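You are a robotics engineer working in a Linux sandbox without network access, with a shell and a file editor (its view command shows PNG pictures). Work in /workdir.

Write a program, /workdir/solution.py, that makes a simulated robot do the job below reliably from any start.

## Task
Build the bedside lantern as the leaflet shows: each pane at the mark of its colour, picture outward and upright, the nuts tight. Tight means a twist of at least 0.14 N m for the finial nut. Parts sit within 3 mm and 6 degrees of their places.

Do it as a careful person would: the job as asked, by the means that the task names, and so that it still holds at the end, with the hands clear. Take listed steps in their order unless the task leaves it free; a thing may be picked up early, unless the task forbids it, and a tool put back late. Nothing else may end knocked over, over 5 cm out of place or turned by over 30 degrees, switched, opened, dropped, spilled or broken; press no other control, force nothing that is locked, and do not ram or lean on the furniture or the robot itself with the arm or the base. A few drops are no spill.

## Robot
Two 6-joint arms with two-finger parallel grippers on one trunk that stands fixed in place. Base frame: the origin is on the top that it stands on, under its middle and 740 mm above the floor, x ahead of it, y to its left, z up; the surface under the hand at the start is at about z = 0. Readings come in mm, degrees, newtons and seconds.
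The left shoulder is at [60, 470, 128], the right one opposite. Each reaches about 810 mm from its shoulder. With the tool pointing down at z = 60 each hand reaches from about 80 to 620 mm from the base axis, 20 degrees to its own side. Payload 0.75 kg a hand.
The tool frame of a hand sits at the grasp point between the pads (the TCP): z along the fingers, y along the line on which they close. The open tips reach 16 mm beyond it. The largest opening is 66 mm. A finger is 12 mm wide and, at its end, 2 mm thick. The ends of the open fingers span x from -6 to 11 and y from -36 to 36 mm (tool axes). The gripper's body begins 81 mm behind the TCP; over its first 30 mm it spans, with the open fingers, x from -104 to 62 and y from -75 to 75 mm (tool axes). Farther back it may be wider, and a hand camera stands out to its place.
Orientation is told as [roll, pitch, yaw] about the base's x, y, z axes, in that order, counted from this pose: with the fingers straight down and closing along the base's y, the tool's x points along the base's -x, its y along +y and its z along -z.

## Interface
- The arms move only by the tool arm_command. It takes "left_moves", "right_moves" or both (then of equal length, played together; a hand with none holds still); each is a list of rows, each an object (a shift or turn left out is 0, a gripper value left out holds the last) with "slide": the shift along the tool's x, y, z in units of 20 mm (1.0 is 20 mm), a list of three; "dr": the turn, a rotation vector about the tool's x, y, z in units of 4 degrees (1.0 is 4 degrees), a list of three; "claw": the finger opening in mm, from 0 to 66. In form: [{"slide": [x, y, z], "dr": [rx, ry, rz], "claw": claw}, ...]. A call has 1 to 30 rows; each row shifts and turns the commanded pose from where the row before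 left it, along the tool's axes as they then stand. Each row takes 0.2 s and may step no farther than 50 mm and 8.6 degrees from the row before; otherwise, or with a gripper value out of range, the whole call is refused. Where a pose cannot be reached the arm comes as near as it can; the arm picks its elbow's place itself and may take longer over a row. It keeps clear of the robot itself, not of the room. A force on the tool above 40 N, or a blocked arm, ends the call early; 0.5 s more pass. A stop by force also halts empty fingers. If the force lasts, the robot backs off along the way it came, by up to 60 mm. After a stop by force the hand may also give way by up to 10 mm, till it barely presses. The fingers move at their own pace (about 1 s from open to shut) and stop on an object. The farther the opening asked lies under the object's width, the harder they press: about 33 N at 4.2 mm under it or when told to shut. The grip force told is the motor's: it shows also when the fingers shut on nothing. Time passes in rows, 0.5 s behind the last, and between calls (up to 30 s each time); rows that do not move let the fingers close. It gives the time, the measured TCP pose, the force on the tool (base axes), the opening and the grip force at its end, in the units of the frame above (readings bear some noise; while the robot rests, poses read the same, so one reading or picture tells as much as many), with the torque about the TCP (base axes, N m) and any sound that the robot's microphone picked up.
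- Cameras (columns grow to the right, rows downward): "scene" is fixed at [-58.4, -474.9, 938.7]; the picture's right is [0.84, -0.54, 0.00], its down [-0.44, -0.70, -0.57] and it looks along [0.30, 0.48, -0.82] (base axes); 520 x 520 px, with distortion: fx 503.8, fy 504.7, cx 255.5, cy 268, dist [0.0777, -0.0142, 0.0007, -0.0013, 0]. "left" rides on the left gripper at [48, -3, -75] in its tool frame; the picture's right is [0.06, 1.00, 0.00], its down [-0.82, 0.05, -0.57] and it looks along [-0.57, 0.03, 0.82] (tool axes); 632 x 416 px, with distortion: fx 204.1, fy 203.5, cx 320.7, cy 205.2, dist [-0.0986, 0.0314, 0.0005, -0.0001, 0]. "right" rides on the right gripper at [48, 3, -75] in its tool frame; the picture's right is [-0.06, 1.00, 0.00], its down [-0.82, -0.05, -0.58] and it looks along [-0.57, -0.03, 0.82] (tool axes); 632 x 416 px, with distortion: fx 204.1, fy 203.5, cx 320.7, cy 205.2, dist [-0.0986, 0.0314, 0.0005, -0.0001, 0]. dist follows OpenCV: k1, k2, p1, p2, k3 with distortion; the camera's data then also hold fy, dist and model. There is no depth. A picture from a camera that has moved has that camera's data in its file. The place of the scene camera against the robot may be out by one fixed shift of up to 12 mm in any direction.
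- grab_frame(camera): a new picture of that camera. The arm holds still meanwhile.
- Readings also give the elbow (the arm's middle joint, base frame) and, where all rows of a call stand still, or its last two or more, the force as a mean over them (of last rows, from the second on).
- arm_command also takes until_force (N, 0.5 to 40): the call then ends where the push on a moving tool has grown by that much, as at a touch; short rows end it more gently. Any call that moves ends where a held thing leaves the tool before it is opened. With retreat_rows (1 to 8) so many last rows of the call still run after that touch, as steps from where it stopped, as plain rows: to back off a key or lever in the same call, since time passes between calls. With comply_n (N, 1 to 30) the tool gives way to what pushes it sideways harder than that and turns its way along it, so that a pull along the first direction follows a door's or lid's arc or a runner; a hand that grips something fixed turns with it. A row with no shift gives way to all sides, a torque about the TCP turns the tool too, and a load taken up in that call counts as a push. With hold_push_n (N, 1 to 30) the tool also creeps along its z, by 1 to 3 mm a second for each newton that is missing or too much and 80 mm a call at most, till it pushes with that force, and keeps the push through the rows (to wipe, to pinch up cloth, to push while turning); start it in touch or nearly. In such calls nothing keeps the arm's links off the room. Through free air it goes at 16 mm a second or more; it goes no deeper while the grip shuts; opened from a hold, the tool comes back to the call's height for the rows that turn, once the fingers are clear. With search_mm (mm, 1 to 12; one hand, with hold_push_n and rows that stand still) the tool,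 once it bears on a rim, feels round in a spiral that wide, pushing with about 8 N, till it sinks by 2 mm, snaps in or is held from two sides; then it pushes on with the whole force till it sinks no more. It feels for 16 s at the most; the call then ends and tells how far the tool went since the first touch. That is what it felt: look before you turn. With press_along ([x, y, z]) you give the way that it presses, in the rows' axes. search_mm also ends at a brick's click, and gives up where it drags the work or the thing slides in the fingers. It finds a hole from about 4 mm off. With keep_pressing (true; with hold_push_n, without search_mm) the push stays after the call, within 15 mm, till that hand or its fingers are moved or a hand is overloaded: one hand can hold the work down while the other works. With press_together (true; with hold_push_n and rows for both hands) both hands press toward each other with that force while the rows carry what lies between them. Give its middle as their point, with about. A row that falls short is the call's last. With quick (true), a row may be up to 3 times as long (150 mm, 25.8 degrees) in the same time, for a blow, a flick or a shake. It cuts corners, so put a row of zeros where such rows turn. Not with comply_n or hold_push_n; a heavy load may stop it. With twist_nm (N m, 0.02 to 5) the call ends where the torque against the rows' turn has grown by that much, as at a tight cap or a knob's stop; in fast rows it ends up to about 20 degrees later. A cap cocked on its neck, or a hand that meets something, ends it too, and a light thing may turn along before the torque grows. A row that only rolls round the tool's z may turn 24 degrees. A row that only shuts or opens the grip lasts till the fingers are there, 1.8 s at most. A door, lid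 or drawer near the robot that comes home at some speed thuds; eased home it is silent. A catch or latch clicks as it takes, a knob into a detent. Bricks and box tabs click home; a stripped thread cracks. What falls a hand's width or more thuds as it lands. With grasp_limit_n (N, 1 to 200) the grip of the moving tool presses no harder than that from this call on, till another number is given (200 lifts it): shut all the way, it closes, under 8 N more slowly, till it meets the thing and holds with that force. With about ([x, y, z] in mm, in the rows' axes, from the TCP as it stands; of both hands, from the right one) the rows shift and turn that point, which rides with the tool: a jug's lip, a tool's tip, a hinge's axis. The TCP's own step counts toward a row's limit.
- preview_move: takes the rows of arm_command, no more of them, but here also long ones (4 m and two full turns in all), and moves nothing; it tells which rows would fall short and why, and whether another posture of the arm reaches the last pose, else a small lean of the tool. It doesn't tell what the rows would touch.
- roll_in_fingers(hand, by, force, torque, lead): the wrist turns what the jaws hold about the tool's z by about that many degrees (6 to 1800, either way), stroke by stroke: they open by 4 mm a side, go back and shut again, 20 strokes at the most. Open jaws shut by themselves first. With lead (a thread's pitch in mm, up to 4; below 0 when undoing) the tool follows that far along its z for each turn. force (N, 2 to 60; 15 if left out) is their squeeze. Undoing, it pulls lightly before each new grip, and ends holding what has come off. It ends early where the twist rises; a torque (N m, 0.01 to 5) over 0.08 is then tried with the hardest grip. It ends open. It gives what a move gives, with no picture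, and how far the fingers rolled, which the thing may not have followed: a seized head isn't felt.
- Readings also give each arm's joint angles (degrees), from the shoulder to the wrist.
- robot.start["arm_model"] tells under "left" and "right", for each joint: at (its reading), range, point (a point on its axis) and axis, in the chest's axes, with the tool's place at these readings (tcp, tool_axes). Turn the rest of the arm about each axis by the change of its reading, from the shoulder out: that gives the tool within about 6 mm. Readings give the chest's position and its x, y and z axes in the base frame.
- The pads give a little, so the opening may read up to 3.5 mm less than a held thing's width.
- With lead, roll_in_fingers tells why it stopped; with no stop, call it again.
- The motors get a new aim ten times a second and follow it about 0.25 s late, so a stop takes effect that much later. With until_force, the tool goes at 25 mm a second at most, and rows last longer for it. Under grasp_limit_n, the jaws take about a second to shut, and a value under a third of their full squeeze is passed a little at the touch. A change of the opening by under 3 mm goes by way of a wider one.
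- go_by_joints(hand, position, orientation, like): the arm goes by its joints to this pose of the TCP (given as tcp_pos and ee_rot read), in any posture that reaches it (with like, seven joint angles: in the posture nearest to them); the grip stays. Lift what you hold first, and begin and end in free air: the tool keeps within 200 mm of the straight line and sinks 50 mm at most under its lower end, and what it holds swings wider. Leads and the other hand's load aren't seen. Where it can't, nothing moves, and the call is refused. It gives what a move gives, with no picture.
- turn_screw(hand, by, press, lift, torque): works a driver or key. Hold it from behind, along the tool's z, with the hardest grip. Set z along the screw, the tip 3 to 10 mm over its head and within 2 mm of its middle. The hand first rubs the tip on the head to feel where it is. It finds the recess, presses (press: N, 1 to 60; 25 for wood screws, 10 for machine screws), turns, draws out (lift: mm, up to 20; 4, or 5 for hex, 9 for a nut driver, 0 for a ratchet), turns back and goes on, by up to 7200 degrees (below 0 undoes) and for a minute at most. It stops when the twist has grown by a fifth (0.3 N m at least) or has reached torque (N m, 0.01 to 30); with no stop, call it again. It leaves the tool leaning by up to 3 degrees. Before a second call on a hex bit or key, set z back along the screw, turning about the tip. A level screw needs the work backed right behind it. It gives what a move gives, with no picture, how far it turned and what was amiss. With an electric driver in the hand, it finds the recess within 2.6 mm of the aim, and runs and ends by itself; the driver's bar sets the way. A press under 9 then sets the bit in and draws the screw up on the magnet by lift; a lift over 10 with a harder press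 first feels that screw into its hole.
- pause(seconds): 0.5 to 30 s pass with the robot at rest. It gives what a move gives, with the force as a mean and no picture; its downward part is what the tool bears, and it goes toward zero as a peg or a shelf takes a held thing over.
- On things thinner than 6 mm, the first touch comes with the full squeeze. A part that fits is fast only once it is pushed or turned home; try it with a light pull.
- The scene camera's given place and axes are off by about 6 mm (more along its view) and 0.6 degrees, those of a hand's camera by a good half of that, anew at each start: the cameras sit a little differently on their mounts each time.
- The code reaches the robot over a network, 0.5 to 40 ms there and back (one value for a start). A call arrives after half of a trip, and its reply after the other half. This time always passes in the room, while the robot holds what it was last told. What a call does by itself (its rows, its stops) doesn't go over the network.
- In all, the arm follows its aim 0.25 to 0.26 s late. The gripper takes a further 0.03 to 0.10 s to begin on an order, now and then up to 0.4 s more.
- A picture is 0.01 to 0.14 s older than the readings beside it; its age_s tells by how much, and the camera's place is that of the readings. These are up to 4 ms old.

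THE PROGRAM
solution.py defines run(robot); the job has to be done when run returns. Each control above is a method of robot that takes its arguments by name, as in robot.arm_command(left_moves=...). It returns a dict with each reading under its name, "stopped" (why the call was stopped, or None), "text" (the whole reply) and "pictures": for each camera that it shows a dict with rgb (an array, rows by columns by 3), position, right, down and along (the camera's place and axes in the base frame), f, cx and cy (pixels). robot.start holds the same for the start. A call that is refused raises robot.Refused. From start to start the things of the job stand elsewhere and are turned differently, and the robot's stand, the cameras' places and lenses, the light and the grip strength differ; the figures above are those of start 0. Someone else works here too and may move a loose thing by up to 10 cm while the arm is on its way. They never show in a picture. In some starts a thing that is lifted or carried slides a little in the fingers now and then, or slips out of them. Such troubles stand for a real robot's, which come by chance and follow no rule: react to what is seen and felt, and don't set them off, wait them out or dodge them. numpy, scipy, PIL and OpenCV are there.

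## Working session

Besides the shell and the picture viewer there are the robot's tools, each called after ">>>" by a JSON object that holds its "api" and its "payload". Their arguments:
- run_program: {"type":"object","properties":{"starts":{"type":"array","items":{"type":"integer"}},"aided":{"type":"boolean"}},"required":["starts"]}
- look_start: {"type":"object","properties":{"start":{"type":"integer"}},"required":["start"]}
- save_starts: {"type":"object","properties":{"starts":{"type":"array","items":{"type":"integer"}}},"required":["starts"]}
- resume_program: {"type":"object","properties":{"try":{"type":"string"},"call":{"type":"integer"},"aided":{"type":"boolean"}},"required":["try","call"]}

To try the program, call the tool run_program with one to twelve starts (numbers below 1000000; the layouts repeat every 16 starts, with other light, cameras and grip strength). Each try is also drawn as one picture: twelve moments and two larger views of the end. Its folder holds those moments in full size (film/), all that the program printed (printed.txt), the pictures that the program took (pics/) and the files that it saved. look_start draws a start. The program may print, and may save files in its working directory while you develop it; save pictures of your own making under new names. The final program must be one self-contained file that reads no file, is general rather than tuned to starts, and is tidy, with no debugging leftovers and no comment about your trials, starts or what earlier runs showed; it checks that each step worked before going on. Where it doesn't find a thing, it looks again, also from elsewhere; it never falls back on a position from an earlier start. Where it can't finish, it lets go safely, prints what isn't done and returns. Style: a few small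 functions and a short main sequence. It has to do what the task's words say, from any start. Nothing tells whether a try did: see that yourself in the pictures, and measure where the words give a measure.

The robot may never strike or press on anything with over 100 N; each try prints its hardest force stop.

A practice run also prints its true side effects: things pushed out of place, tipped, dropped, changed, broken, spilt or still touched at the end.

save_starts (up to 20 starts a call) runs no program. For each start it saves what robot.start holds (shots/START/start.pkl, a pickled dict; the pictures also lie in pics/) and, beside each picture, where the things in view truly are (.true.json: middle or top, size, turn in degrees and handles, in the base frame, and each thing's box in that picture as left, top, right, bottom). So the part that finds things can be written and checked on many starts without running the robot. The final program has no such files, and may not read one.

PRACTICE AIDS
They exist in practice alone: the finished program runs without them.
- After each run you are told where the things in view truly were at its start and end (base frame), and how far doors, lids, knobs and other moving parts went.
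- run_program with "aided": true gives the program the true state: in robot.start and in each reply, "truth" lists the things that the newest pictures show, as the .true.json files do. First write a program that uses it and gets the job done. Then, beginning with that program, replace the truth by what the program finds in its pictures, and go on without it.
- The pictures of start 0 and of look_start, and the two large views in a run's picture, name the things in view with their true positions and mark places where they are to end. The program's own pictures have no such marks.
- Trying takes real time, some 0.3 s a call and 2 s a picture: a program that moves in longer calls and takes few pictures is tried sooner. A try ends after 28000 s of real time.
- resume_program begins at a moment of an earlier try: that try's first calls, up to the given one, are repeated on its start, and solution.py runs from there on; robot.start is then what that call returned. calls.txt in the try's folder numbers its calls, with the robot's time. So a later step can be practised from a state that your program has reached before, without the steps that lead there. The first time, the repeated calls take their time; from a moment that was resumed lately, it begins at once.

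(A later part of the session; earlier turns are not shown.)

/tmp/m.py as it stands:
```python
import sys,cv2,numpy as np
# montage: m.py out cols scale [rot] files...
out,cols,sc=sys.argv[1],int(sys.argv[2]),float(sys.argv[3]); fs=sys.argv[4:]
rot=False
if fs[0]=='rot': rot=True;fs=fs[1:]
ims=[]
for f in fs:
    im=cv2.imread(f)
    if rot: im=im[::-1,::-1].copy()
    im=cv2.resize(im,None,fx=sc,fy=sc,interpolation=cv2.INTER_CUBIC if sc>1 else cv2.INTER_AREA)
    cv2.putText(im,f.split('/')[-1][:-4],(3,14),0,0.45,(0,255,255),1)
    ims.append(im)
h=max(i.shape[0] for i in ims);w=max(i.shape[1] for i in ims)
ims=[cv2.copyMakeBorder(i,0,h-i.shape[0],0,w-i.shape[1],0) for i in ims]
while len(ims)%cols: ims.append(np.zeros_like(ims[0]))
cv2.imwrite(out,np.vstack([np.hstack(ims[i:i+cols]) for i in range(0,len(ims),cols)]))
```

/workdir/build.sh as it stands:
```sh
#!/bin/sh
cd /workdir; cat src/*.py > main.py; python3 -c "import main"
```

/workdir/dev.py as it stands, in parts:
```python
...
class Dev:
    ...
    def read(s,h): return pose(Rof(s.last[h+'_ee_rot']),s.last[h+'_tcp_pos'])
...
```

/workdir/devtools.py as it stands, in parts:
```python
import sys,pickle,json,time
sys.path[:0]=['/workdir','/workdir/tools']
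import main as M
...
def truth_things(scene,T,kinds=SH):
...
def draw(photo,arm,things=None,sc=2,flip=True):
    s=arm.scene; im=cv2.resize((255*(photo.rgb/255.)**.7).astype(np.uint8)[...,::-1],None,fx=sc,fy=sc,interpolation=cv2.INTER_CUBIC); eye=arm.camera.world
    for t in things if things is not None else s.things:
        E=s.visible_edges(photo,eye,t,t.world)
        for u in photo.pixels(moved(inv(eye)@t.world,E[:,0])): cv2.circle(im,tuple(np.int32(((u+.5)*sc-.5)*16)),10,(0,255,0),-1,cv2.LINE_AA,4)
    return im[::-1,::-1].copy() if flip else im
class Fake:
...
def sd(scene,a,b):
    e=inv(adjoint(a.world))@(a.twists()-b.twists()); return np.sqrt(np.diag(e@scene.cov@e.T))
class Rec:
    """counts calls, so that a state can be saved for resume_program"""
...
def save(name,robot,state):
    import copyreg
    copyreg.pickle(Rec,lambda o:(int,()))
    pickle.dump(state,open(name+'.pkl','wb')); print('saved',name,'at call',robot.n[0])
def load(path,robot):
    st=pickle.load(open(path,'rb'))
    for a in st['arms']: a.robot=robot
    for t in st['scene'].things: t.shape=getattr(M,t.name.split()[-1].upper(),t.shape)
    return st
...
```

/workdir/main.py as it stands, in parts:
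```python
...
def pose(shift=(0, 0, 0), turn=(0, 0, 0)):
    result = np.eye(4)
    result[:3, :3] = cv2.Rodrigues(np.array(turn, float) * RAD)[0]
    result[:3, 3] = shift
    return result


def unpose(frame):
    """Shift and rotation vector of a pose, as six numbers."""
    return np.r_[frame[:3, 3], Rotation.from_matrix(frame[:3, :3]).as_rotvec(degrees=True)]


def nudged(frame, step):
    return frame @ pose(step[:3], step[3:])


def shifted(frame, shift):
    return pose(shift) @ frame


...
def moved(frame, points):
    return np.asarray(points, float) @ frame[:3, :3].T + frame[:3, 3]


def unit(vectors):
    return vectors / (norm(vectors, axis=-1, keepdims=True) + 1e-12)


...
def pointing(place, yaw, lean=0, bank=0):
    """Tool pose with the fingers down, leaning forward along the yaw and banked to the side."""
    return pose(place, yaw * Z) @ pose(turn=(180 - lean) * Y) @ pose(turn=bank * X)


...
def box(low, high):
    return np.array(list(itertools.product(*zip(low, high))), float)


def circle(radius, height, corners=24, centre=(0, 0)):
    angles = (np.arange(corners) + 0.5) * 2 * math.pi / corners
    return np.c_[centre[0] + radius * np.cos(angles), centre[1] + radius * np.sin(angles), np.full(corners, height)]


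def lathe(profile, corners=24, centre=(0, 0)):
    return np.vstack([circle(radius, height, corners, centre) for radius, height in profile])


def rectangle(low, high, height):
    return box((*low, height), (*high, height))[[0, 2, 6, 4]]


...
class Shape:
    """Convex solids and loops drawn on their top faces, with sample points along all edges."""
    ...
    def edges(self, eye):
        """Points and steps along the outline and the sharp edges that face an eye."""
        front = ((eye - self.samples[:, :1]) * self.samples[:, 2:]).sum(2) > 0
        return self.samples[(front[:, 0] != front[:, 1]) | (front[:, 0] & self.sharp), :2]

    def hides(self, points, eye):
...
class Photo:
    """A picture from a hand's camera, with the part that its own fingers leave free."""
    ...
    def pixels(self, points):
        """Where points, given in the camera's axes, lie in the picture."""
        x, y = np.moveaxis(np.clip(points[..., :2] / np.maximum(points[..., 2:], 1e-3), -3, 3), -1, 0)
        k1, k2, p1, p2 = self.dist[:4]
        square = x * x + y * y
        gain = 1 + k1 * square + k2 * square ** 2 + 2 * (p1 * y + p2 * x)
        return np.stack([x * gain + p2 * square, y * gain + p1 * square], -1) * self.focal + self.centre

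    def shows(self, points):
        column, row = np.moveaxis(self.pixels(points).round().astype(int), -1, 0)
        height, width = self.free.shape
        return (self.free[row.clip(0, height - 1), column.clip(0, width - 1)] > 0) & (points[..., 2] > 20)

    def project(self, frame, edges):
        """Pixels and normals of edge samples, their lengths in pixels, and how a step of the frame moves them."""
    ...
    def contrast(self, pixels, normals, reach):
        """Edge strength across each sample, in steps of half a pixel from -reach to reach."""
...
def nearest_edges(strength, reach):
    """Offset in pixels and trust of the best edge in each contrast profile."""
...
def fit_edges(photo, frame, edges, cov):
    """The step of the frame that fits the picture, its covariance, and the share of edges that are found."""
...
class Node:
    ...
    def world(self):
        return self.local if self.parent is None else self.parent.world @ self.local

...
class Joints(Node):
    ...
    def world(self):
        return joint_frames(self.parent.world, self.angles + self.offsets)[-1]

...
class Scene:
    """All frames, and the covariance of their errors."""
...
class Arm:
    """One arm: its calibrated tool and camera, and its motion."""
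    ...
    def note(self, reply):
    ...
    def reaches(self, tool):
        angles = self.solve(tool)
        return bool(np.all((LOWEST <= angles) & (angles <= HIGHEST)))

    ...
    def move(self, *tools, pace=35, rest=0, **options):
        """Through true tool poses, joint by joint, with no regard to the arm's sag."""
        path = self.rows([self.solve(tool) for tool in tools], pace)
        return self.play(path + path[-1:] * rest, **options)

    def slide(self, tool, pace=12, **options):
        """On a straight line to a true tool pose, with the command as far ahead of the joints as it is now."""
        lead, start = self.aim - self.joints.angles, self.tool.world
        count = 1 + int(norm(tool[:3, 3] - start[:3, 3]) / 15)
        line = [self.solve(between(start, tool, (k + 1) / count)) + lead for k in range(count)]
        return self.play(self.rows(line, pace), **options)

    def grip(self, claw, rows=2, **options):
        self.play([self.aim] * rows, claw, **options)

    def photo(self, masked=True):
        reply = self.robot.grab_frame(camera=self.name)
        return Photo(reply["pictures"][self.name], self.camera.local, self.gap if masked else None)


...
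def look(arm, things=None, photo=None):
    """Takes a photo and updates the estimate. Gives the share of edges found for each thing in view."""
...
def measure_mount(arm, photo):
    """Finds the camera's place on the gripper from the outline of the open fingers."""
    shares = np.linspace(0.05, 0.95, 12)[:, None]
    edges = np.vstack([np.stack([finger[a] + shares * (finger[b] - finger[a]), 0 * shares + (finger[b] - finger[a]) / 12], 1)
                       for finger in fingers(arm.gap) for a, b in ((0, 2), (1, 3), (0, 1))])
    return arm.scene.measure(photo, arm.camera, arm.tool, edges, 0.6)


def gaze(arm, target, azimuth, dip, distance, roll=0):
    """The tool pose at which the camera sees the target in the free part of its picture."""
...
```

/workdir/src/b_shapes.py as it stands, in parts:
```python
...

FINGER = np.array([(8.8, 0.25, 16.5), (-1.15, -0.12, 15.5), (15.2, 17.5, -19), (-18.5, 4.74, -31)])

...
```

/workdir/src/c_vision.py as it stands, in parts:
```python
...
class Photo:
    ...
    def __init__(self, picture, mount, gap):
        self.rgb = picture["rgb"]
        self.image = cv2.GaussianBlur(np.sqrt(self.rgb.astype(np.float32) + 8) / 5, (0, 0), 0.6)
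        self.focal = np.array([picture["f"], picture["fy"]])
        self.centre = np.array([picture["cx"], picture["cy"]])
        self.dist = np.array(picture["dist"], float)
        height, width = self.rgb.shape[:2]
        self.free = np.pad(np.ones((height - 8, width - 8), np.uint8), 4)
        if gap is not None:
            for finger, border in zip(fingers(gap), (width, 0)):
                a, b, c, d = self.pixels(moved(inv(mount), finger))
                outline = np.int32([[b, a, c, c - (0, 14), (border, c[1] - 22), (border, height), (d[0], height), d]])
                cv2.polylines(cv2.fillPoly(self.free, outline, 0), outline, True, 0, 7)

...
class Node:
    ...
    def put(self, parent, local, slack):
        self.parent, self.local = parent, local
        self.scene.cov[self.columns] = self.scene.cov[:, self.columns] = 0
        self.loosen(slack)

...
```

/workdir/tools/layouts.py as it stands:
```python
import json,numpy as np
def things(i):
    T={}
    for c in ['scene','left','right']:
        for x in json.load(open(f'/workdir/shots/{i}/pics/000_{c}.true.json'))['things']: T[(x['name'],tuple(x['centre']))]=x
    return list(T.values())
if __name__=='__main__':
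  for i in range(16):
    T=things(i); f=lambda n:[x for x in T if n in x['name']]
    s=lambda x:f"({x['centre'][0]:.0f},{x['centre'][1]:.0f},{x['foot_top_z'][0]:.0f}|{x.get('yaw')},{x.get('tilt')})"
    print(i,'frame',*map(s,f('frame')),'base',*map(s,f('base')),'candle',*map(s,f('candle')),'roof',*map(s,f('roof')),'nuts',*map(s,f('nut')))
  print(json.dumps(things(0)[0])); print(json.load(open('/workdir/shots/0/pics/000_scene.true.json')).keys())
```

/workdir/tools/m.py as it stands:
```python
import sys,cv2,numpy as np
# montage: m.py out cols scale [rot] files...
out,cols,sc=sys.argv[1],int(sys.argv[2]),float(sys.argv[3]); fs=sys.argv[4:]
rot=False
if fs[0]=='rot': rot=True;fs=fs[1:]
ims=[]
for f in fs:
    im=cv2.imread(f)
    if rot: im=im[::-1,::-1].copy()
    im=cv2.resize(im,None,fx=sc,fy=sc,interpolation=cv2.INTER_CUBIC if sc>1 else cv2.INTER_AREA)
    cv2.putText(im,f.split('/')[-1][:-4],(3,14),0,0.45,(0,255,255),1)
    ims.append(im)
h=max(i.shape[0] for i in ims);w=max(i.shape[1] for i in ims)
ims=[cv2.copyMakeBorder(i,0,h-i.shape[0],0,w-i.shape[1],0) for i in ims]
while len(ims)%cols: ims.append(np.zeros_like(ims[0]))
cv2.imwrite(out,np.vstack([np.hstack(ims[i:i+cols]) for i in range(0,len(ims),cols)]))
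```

View /tmp/a.png

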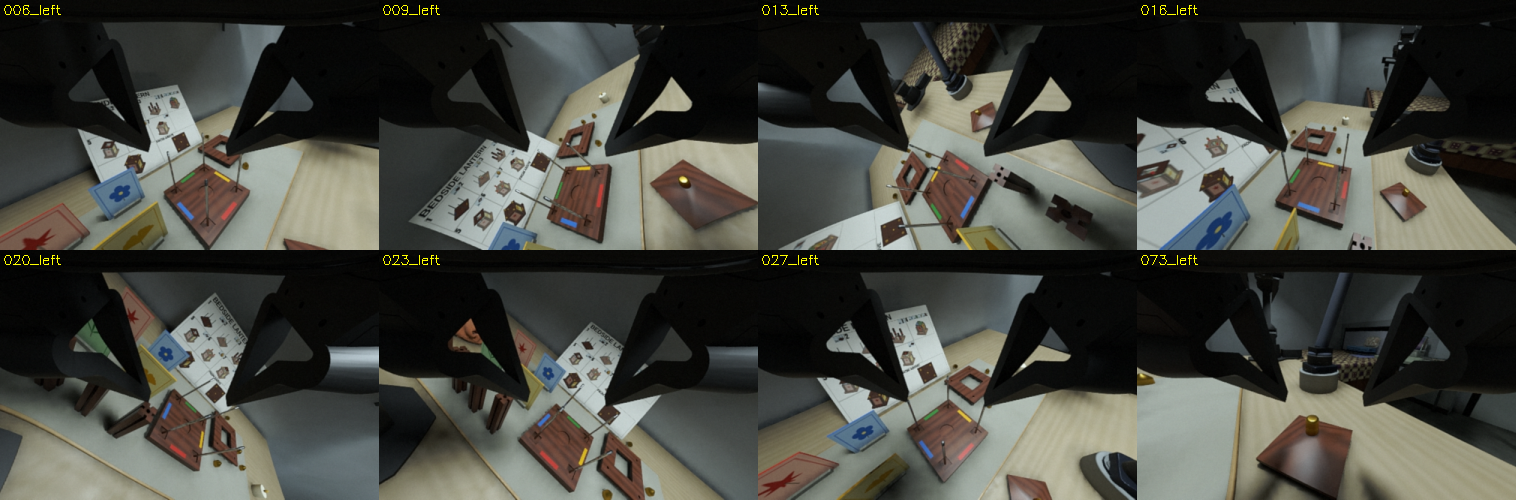

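```bash
cd /workdir; cat >> devtools.py <<'E'
import glob
from PIL import Image
def pic(f):
    d={k:np.array(v) if isinstance(v,list) else v for k,v in json.load(open(f[:-4]+'.json')).items()}; d['rgb']=np.array(Image.open(f)); return d
def campose(p):
    c=pose(p['position']); c[:3,:3]=Rotation.from_matrix(np.c_[p['right'],p['down'],p['along']]).as_matrix(); return c
def replay_to(a,p,m0,gap=66.):
    T=campose(p)@inv(m0); a.note({a.name+'_tcp_pos':T[:3,3],a.name+'_ee_rot':Rotation.from_matrix((T@pose(turn=180*Y))[:3,:3]).as_euler('xyz',degrees=True),a.name+'_finger_gap':gap,a.name+'_contact_force':[0,0,0]})
E
cat > /tmp/t2.py <<'E'
import sys;sys.path.insert(0,'/workdir')
from devtools import *
from layouts import things
i=1;R=Fake(i); sc=Scene(); a=Arm(R,sc,'left'); W=truth_things(sc,things(i)); m0=a.camera.local.copy()
for k,f in enumerate(sorted(glob.glob('runs/013_start1/pics/*left.png'))[2:16:2]):
    p=pic(f); replay_to(a,p,m0); fm=measure_mount(a,Photo(p,None,None)); ph=Photo(p,a.camera.local,66); b=a.camera.world
    im0=draw(ph,a,W['base'],1)
    r=look(a,W['base']+W['frame']+W['post'],ph); print(fm,unpose(inv(m0)@a.camera.local),unpose(inv(b)@a.camera.world),a.joints.offsets,[round(float(v),2) for v in r.values()])
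    cv2.imwrite(f'/tmp/v{k}.png',np.vstack([im0,draw(ph,a,None,1)]))
E
python3 /tmp/t2.py;python3 tools/m.py /tmp/a.png 3 0.8 /tmp/v0.png /tmp/v1.png /tmp/v2.png
```

```text
0.9825828498945122 [ 0.67  4.67 -4.68  0.11  0.2  -0.06] [14.65  5.17  4.7  -1.96  2.4   6.1 ] [-0.    0.06 -0.21  5.77 -1.69  1.56] [0.37, 0.48]
0.9651619355331973 [ 0.74  4.87 -4.72  0.25  0.16 -0.06] [-1.5   3.01 -0.86 -0.95  0.57 -0.16] [-0.85  0.21 -0.47  6.76 -1.65  0.5 ] [0.32, 0.28]
1.0 [ 0.47  4.95 -4.75  0.29  0.32 -0.01] [ 1.06  1.56  1.82 -0.28  0.46 -0.  ] [-0.85  0.28 -0.59  6.53 -1.57  0.37] [0.19, 0.25, 0.32, 0.31]
1.0 [ 0.44  4.97 -4.74  0.3   0.33 -0.  ] [-0.  0.  0.  0.  0.  0.] [-0.86  0.28 -0.59  6.53 -1.57  0.36] [0.15, 0.14, 0.29]
0.9848895299115756 [ 0.33  5.05 -4.72  0.35  0.4   0.01] [-1.82  0.47  0.12  0.33  0.17  0.08] [-1.04  0.27 -0.71  6.57 -1.47  0.12] [0.23, 0.3, 0.4, 0.34]
0.9665164113767221 [ 0.34  5.03 -4.73  0.34  0.4   0.02] [-0.79 -1.9   0.12 -0.38  0.27  0.14] [-0.97  0.6  -0.99  6.52 -1.3  -0.02] [0.32, 0.37, 0.74, 0.77]
0.9786560828927984 [ 0.37  5.06 -4.71  0.36  0.38  0.02] [-0.91 -0.36 -0.56  0.13  0.21 -0.01] [-1.06  0.61 -0.94  6.53 -1.31 -0.18] [0.37, 0.43]
```

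View /tmp/a.png

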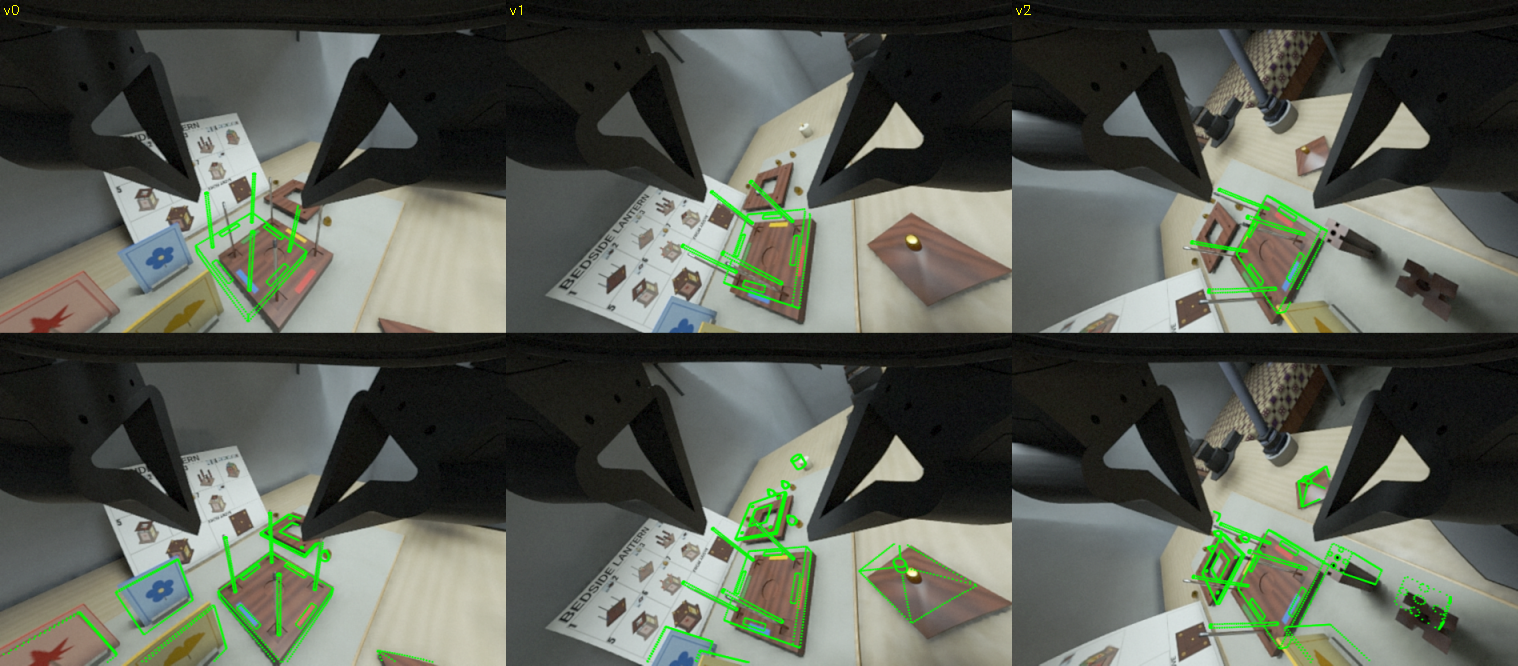

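```bash
cd /workdir; cat > /tmp/t3.py <<'E'
import sys;sys.path.insert(0,'/workdir')
from devtools import *
from layouts import things
OUT=[];PH=[]
for i in (0,3,5,6,9,12):
    S=pickle.load(open(f'runs/006_start{i}/shots.pkl','rb')); R=Fake(i); sc=Scene(); A={h:Arm(R,sc,h) for h in('left','right')}
    W=truth_things(sc,things(i)); base=W['base'][0]; fr=W['frame'][0]
    for h,a in A.items():
        V=[s for s in S if s['cam']==h and s['tag']=='cal']
        for s in V[:3]: measure_mount(a,Photo(s['pic'],None,None))
        for k,s in enumerate(V): a.note(s['last']); look(a,[base] if k<8 else [base,fr]+W['post']+W['pane'],Photo(s['pic'],a.camera.local,a.gap))
        for s in V:
            a.note(s['last']); p=Photo(s['pic'],a.camera.local,a.gap); look(a,[base,fr],p); eye=a.camera.world; PH.append((i,h,s['pic'],eye,a.camera.local))
            pr={}
            for k,n in enumerate(['mgreen','mblue','mred','myellow']): pr[n]=moved(base.world@pose(turn=90*k*Z),[(70,y,22.5) for y in(-15,0,15)])
            pr['basewood']=moved(base.world,[(x,y,22.5) for x in(-35,35) for y in (-20,20)]); pr['framewood']=moved(fr.world,[(x,y,8.5) for x in(-55,55) for y in (-20,20)])
            pr['board']=moved(fr.world,[(-130,y,-14) for y in(-50,0,50,100)]); pr['table']=moved(fr.world,[(-270,y,-21) for y in(-50,0,300,400)])
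            for t in W['pane']:
                c=t.world[:3,3]-fr.world[:3,3]; n={(0,0):'pyellow',(0,1):'pgreen',(1,0):'pblue',(1,1):'pred'}[int(c[0]>0),int(c[1]>440)]
                sg=np.sign(moved(inv(t.world),eye[:3,3])[0]); 
                if abs(unit(moved(inv(t.world),eye[:3,3]))[0])>.2: pr[n+('B' if sg>0 else 'F')]=moved(t.world,[(2*sg,y,z) for y in(-28,28) for z in(25,90)])
            pr['post']=np.vstack([moved(t.world,[(11.5*np.sign(moved(inv(t.world),eye[:3,3])[0]),6,70),(6,11.5*np.sign(moved(inv(t.world),eye[:3,3])[1]),70)]) for t in W['post']])
            for n,z,r in (('nut',10,11),('candle',20,20),('roof',20,25)):
                if n in W: pr[n]=np.array([t.world[:3,3]+z*Z+r*unit(eye[:3,3]-t.world[:3,3]-z*Z)*1.2 for t in W[n]])
            for n,P in pr.items():
                ok=p.shows(moved(inv(eye),P))
                for t in sc.things:
                    if t.name!=n: ok&=~t.shape.hides(moved(inv(t.world),P),moved(inv(t.world),eye[:3,3]))
                for u in p.pixels(moved(inv(eye),P[ok])).round().astype(int): OUT.append((i,h,n,p.rgb[u[1]-1:u[1]+2,u[0]-1:u[0]+2].mean((0,1))))
pickle.dump(OUT,open('/tmp/col.pkl','wb'));pickle.dump(PH,open('/tmp/ph.pkl','wb'))
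E
python3 /tmp/t3.py; cat > /tmp/t4.py <<'E'
import pickle,numpy as np,cv2
O=pickle.load(open('/tmp/col.pkl','rb'))
names=sorted({o[2] for o in O}); cams=sorted({o[:2] for o in O})
im=np.full((900,1500,3),255,np.uint8)
wb={c:np.median([o[3]/o[3][1] for o in O if o[:2]==c and o[2]=='board'],0) for c in cams}; print({c:w.round(2).tolist() for c,w in wb.items()})
rng=np.random.default_rng(3)
for n in names:
    C=np.array([o[3] for o in O if o[2]==n]); L=np.log(C+4); u=np.c_[L[:,0]-L[:,1],L[:,2]-L[:,1]]
    hsv=cv2.cvtColor(np.float32(C)[None],cv2.COLOR_RGB2HSV)[0]; hsv[:,0]=(hsv[:,0]+60)%360-60
    print(n.ljust(10),len(C),'H',*np.percentile(hsv[:,0],[10,50,90]).round().astype(int),'S',*np.percentile(hsv[:,1],[10,50,90]).round(2),'V',*np.percentile(hsv[:,2],[10,50,90]).round().astype(int))
E
python3 /tmp/t4.py
```

```text
{(0, 'left'): [1.09, 1.0, 0.84], (0, 'right'): [1.05, 1.0, 0.88], (3, 'left'): [0.98, 1.0, 0.91], (3, 'right'): [0.98, 1.0, 0.89], (5, 'left'): [1.0, 1.0, 0.91], (5, 'right'): [1.0, 1.0, 0.91], (6, 'left'): [0.99, 1.0, 0.92], (6, 'right'): [1.02, 1.0, 0.89], (9, 'left'): [1.1, 1.0, 0.88], (9, 'right'): [0.98, 1.0, 0.9], (12, 'left'): [1.0, 1.0, 0.91], (12, 'right'): [1.0, 1.0, 0.92]}
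basewood   1145 H 15 17 21 S 0.39 0.51 0.57 V 89 109 130
board      903 H 38 60 72 S 0.08 0.1 0.21 V 130 174 197
candle     207 H 34 51 63 S 0.08 0.19 0.44 V 98 172 251
framewood  927 H 15 17 19 S 0.44 0.55 0.61 V 89 106 124
mblue      845 H 215 218 226 S 0.34 0.5 0.62 V 131 168 194
mgreen     842 H 101 112 119 S 0.44 0.53 0.56 V 115 132 151
mred       820 H 5 6 8 S 0.61 0.72 0.78 V 156 189 218
myellow    870 H 40 44 47 S 0.67 0.76 0.85 V 180 213 245
nut        654 H 35 39 42 S 0.72 0.84 0.89 V 66 82 102
pblueB     28 H 183 195 198 S 0.12 0.15 0.2 V 65 80 101
pblueF     559 H 194 202 206 S 0.13 0.24 0.28 V 102 123 144
pgreenB    127 H 65 80 86 S 0.3 0.33 0.38 V 52 63 75
pgreenF    251 H 80 96 104 S 0.3 0.33 0.36 V 74 98 118
post       1539 H 21 26 37 S 0.29 0.52 0.67 V 32 51 87
predB      16 H 23 26 27 S 0.44 0.47 0.49 V 55 68 81
predF      454 H 19 22 25 S 0.4 0.42 0.49 V 104 121 141
pyellowB   228 H 40 46 50 S 0.4 0.45 0.52 V 69 86 103
pyellowF   385 H 41 48 52 S 0.43 0.47 0.54 V 90 126 150
roof       143 H 20 22 26 S 0.44 0.56 0.69 V 59 90 127
table      728 H 34 42 47 S 0.21 0.27 0.34 V 148 180 205
```

```bash
cd /workdir; cat > /tmp/t5.py <<'E'
import sys;sys.path.insert(0,'/workdir')
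from devtools import *
ims=[]
for r in ('013_start1','013_start2'):
  for s in pickle.load(open(f'runs/{r}/shots.pkl','rb')):
    if s['tag'][0]=='gripper': continue
    p=s['photo']; u=p.pixels(moved(inv(s['eye']),s['tag'][1])); w=75 if 'roof' in s['tag'][0] else 50 if 'candle' in s['tag'][0] else 30
    k=150/w; Mx=np.array([[-k,0,150+k*u[0]],[0,-k,150+k*u[1]]]); im=cv2.warpAffine((255*(p.rgb/255.)**.7).astype(np.uint8)[...,::-1],Mx,(300,300),flags=cv2.INTER_CUBIC)
    cv2.putText(im,f'{len(ims)}',(3,14),0,.5,(0,255,255)); ims.append(im)
while len(ims)%5: ims.append(ims[0]*0)
cv2.imwrite('/tmp/a.png',np.vstack([np.hstack(ims[i:i+5]) for i in range(0,len(ims),5)]))
ims=[]
for s in pickle.load(open(f'runs/013_start2/shots.pkl','rb')):
    if s['tag'][0]!='gripper': continue
    p=s['photo']; T=inv(s['eye'])@s['tools'][0]; e=moved(inv(T),[0,0,0]); ax=0 if abs(e[1])>abs(e[0]) else 1
    a,z=np.meshgrid(np.arange(-130,130,.7),np.arange(-240,30,.7)); P=np.zeros(a.shape+(3,)); P[...,ax]=a; P[...,2]=z
    im=cv2.remap((255*(p.rgb/255.)**.45).astype(np.uint8)[...,::-1],np.float32(p.pixels(moved(T,P))),None,cv2.INTER_CUBIC)
    for v in range(-120,121,40): x=int((v+130)/.7); cv2.line(im,(x,0),(x,8),(0,255,255)); cv2.putText(im,str(v),(x-10,20),0,.35,(0,255,255))
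    for v in range(-200,21,40): y=int((v+240)/.7); cv2.line(im,(0,y),(8,y),(0,255,255)); cv2.putText(im,str(v),(10,y+4),0,.35,(0,255,255))
    cv2.putText(im,'xy'[ax]+str(e.round()),(100,380),0,.4,(0,255,255)); ims.append(im)
cv2.imwrite('/tmp/b.png',np.hstack(ims))
E
python3 /tmp/t5.py
```

```text
(no output)
```

View /tmp/a.png

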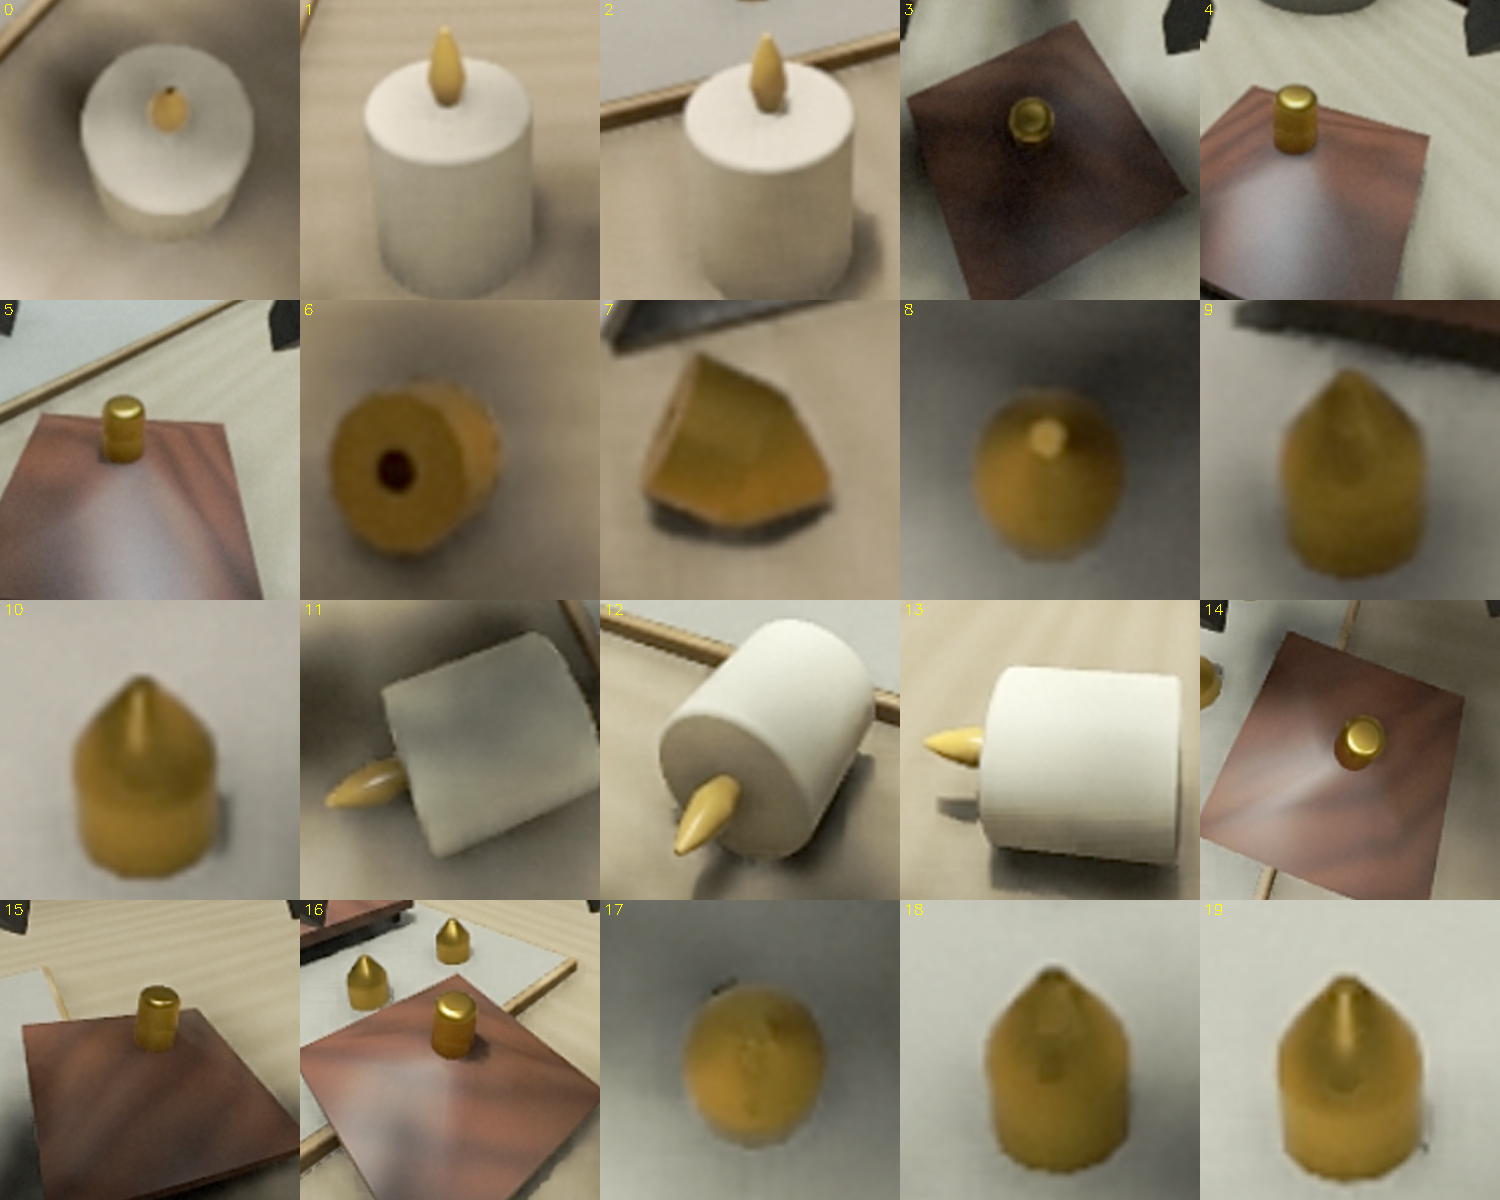

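View /tmp/b.png

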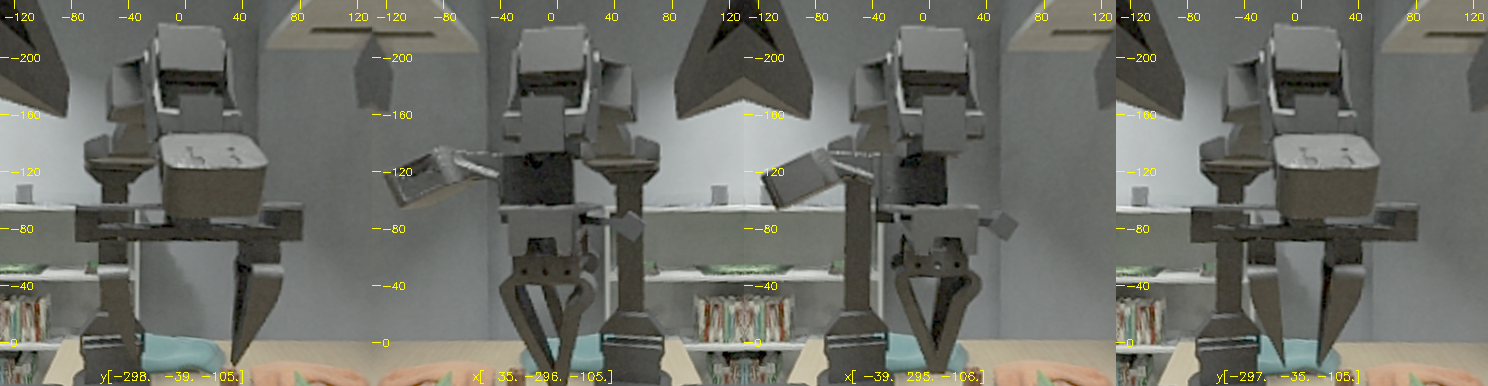

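```bash
cd /workdir; cat > /tmp/t6.py <<'E'
import sys;sys.path.insert(0,'/workdir')
from devtools import *
from scipy.optimize import least_squares
S=[s for r in ('013_start1','013_start2') for s in pickle.load(open(f'runs/{r}/shots.pkl','rb')) if s['tag'][0]!='gripper']
for s in S: s['photo'].image=cv2.GaussianBlur(np.sqrt(s['photo'].rgb.astype(np.float32)+8)/5,(0,0),.6)
def fitshape(ids,make,x0,T0,slack):
    x=np.array(x0,float); Ts=[inv(S[i]['eye'])@T0 for i in ids]; cov=np.diag(np.square(slack))
    def score(x,upd=False):
        sh=make(x); tot=0
        for k,i in enumerate(ids):
            p=S[i]['photo']; T=Ts[k]; eye=moved(inv(T),[0,0,0]); E=sh.edges(eye); E=E[~sh.hides(E[:,0],eye)&p.shows(moved(T,E[:,0]))]
            if upd: st,_,f=fit_edges(p,T,E,cov); Ts[k]=T=nudged(T,st)
            else: T=nudged(T,fit_edges(p,T,E,np.diag(np.square([.2,.2,.2,.3,.3,.3])))[0])
            u,n,l,_=p.project(T,E); o,t=nearest_edges(p.contrast(u,n,3),3); tot+=(l*t*np.exp(-o**2/.8)).sum()/l.sum()
        return tot/len(ids)
    score(x,True); b=score(x)
    for d in (1.5,1,.5,.5,.25):
        for j in range(len(x)):
            for sg in(1,-1):
                y=x.copy();y[j]+=sg*d;v=score(y)
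                if v>b:x,b=y,v
    print(x,round(b,2),[(S[i]['eye']@T)[:3,3].round(1) for i,T in zip(ids,Ts)]); sh=make(x)
    for k,i in enumerate(ids):
        p=S[i]['photo'];T=Ts[k];eye=moved(inv(T),[0,0,0]); E=sh.edges(eye); E=E[~sh.hides(E[:,0],eye)]; U=p.pixels(moved(T,E[:,0])); u=(U.max(0)+U.min(0))/2; kk=260/np.ptp(U,axis=0).max()
        Mx=np.array([[-kk,0,150+kk*u[0]],[0,-kk,150+kk*u[1]]]); im=cv2.warpAffine((255*(p.rgb/255.)**.7).astype(np.uint8)[...,::-1],Mx,(300,300),flags=cv2.INTER_CUBIC)
        for v in U@Mx[:,:2].T+Mx[:,2]: cv2.circle(im,tuple(np.int32(v*16)),14,(0,255,0),-1,cv2.LINE_AA,4)
        ims.append(im)
ims=[]
print([(k,s['tag']) for k,s in enumerate(S) if k in(0,3,6,8,11,14,17)])
fitshape([17,18,19],lambda x:Shape([lathe([(x[0],0),(x[0],x[1]),(x[2],24)],12)],spacing=1.5),[10,12,2.5],pose((229,-255,9),13*Z),[1.5,1.5,.5,.3,.3,10])
fitshape([0,1,2],lambda x:Shape([lathe([(x[0],0),(x[0],x[1])]),lathe([(2,x[1]),(x[2],x[1]+x[3]),(.8,58)],12)],spacing=2),[19,38,4,6],pose((315,-246,0)),[4,4,2,1,1,.1])
fitshape([14,15,16],lambda x:Shape([np.vstack([box((-x[0],-x[0],x[1]),(x[0],x[0],x[2])),rectangle((-5,-5),(5,5),x[3])]),lathe([(x[4],x[3]),(x[4],43),(x[4]-1.2,44)],12)],spacing=2),[40,5,7,28,6],pose((399,-357,28),-3*Z)@pose(-22*Z),[3,3,1,7,7,2])
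fitshape([3,4,5],lambda x:Shape([np.vstack([box((-x[0],-x[0],x[1]),(x[0],x[0],x[2])),rectangle((-5,-5),(5,5),x[3])]),lathe([(x[4],x[3]),(x[4],43),(x[4]-1.2,44)],12)],spacing=2),[40,5,7,28,6],pose((103,168,0),38*Z),[8,8,5,3,3,4])
cv2.imwrite('/tmp/a.png',np.vstack([np.hstack(ims[i:i+4]) for i in range(0,len(ims),4)]))
E
python3 /tmp/t6.py; python3 -c "
import sys;sys.path.insert(0,'tools')
from layouts import things
print({x['name']:x['size'] for x in things(0)}, [x for x in things(1) if x['tilt']>5])"
```

```text
[(0, ('battery candle', array([ 315., -246.,   29.]), 33.0, 0)), (3, ('lantern roof', array([103., 168.,  22.]), -52.0, 0)), (6, ('finial nut', array([542., -50.,   8.]), -76.0, 116)), (8, ('finial nut', array([301.,  30.,  21.]), 74.0, 0)), (11, ('battery candle', array([ 130., -212.,   19.]), -87.0, 90)), (14, ('lantern roof', array([ 399., -357.,   28.]), -93.0, 11)), (17, ('finial nut', array([ 229., -255.,   21.]), -77.0, 0))]
[ 9.75 12.75  2.  ] 0.84 [array([ 229. , -255.9,    8.9]), array([ 229.5, -255.8,    9. ]), array([ 228.7, -255.9,    8.8])]
[19.   38.    4.25  7.25] 0.79 [array([ 320.1, -246.7,   -0.8]), array([ 319.4, -245.7,    0.2]), array([ 319.7, -246.2,    0.9])]
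[40.25  6.75  7.   29.75  5.25] 0.62 [array([ 399.1, -353.7,    8.2]), array([ 400.3, -354.2,    9. ]), array([ 398.3, -353.9,    9.8])]
[39.75  6.75  7.   29.75  4.75] 0.62 [array([108.6, 163.4,   2.1]), array([122.1, 162.9,   7.6]), array([108.5, 175.2,  -0.5])]
{'lantern base': [160.0, 160.0, 154.0], 'battery candle': [38.0, 38.0, 58.0], 'corner post': [22.0, 22.0, 120.0], 'lantern pane': [96.0, 3.0, 115.0], 'top frame': [150.0, 150.0, 8.0], 'lantern roof': [80.0, 80.0, 44.0], 'finial nut': [20.0, 20.0, 24.0]} [{'name': 'finial nut', 'centre': [542.0, -50.0, 8.0], 'size': [20.0, 20.0, 24.0], 'yaw': -76.0, 'tilt': 116, 'foot_top_z': [-9.0, 26.0], 'box': [567, 193, 594, 204]}]
```

View /tmp/a.png

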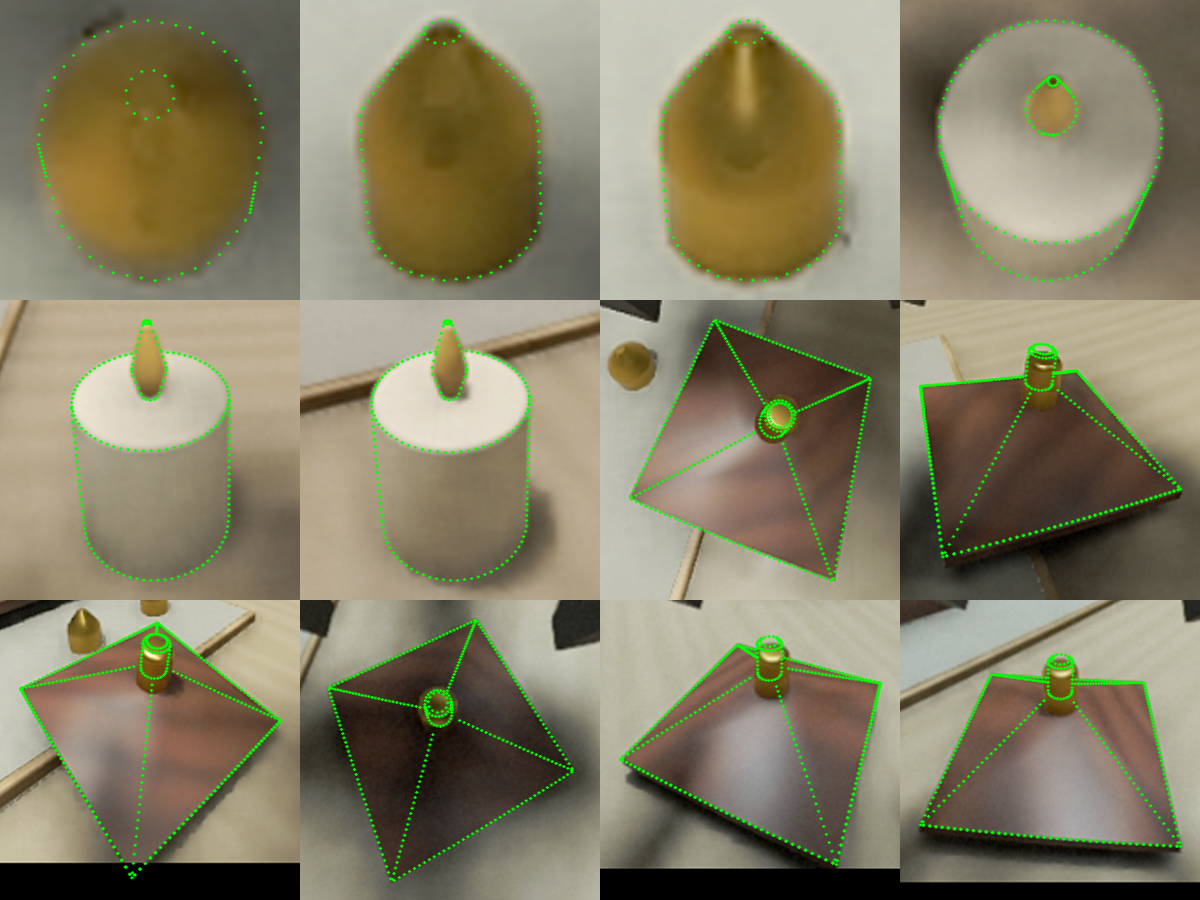

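```bash
cd /workdir; python3 - <<'E'
import re
f='src/b_shapes.py';s=open(f).read()
a=s.index('NUT = ');b=s.index('FINGER = ')
s=s[:a]+'''NUT = Shape([lathe([(9.8, 0), (9.8, 12.7), (2.2, 24)])], spacing=2)
CANDLE = Shape([lathe([(19, 0), (19, 38)]), lathe([(2, 38), (4.3, 45), (0.8, 58)], 12)])
ROOF = Shape([np.vstack([box((-40, -40, 6), (40, 40, 10)), rectangle((-4, -4), (4, 4), 28)]),
              lathe([(6, 28), (6, 43), (4.8, 44)], 12)])

'''+s[b:]
open(f,'w').write(s)
f='src/c_vision.py';s=open(f).read()
s=s.replace("self.free = np.pad(np.ones((height - 8, width - 8), np.uint8), 4)","self.free = np.pad(np.ones((height - 64, width - 8), np.uint8), ((4, 60), (4, 4)))")
open(f,'w').write(s)
E
./build.sh; cat >> devtools.py <<'E'
NP=[0]
def show(a,things=None,tag='',sc=2):
    p=a.photo(); r=look(a,things,p); NP[0]+=1; cv2.imwrite(f'o{NP[0]:03d}{tag}{a.name[0]}.png',draw(p,a,things,sc)); return {t.name:round(float(v),2) for t,v in r.items()}
def err(thing,goal): return unpose(inv(goal)@thing.world)
def carry(a,thing,goal,**k): return a.slide(goal@inv(thing.world)@a.tool.world,**k)
E
cat > solution.py <<'E'
import sys; sys.path.insert(0,'/workdir')
from devtools import *
def run(robot):
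    robot=Rec(robot); robot.n[0]=46; st=load('/workdir/runs/013_start2/cal.pkl',robot); L,R=st['arms']; W=st['W']; sc=st['scene']; base=W['base'][0]
    post=min(W['post'],key=lambda t:t.world[1,3])
    G=lambda:post.world@pose((0,0,105))@pointing((0,0,0),-90)@pose((-3,0,0))
    L.move(shifted(G(),120*Z),shifted(G(),55*Z),claw=44,rest=1); print(show(L))
    for h in (35,20,8,0): L.slide(shifted(G(),h*Z)); print(h,err(L.tool,shifted(G(),h*Z)))
    print(show(L,[post]),err(L.tool,G()))
    L.grip(0,5); print('gap',L.gap,L.reply['left_grip_force'],err(L.tool,G()))
    post.put(L.tool,inv(L.tool.world)@post.world,(1,1.5,1,1.5,1.5,2))
    L.slide(shifted(L.tool.world,30*Z)); print(show(L,[post]),unpose(inv(G())@L.tool.world),sd(sc,post,L.tool))
    L.slide(shifted(L.tool.world,140*Z),pace=25)
    rods=[base.world@pose(turn=90*k*Z)@pose((55,55,0)) for k in range(4)]; k=int(np.argmin([norm(r[:3,3]-L.root[:3,3]) for r in rods]))
    def goal(h,off=(0,0)):
        g=min([base.world@pose(turn=90*k*Z)@pose((55,55,154+h),90*j*Z) for j in range(4)],key=lambda g:norm(unpose(inv(g)@post.world)[3:])); return shifted(g,(*off,0))
    tip=goal(0)[:3,3]
    for az in(20,35,50,65):
        V=gaze(R,tip,az,15,190)
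        if R.reaches(V): break
    print(az,V[:3,3]); L.move(goal(30)@inv(post.local),rest=1); R.move(shifted(V,60*Z),V,rest=1)
    print(show(L,[base,post]),show(R,[base,post]),err(post,goal(30)),sd(sc,post,base))
    st['post']=post; st['k']=k; save('hover',robot,st)
    for off in((0,0),(1.2,0),(0,-1.2),(2,0),(0,2),(-3,0)):
        print('OFF',off)
        for h in(14,8,4,2):
            carry(L,post,goal(h,off)); e=err(post,goal(h,off)); print(' ',h,e)
        look(L,[base,post]); r=show(R,[base,post]); print('  seen',r,err(post,goal(0)))
        for h in(-1,-5): 
            carry(L,post,goal(h,off)); print(' ',h,err(post,goal(0)),L.force)
        look(L,[base,post]); r=show(R,[base,post]); print('  seen',r,err(post,goal(0)),unpose(post.local))
        L.slide(shifted(L.tool.world,40*Z))
E
```

```text
(no output)
```

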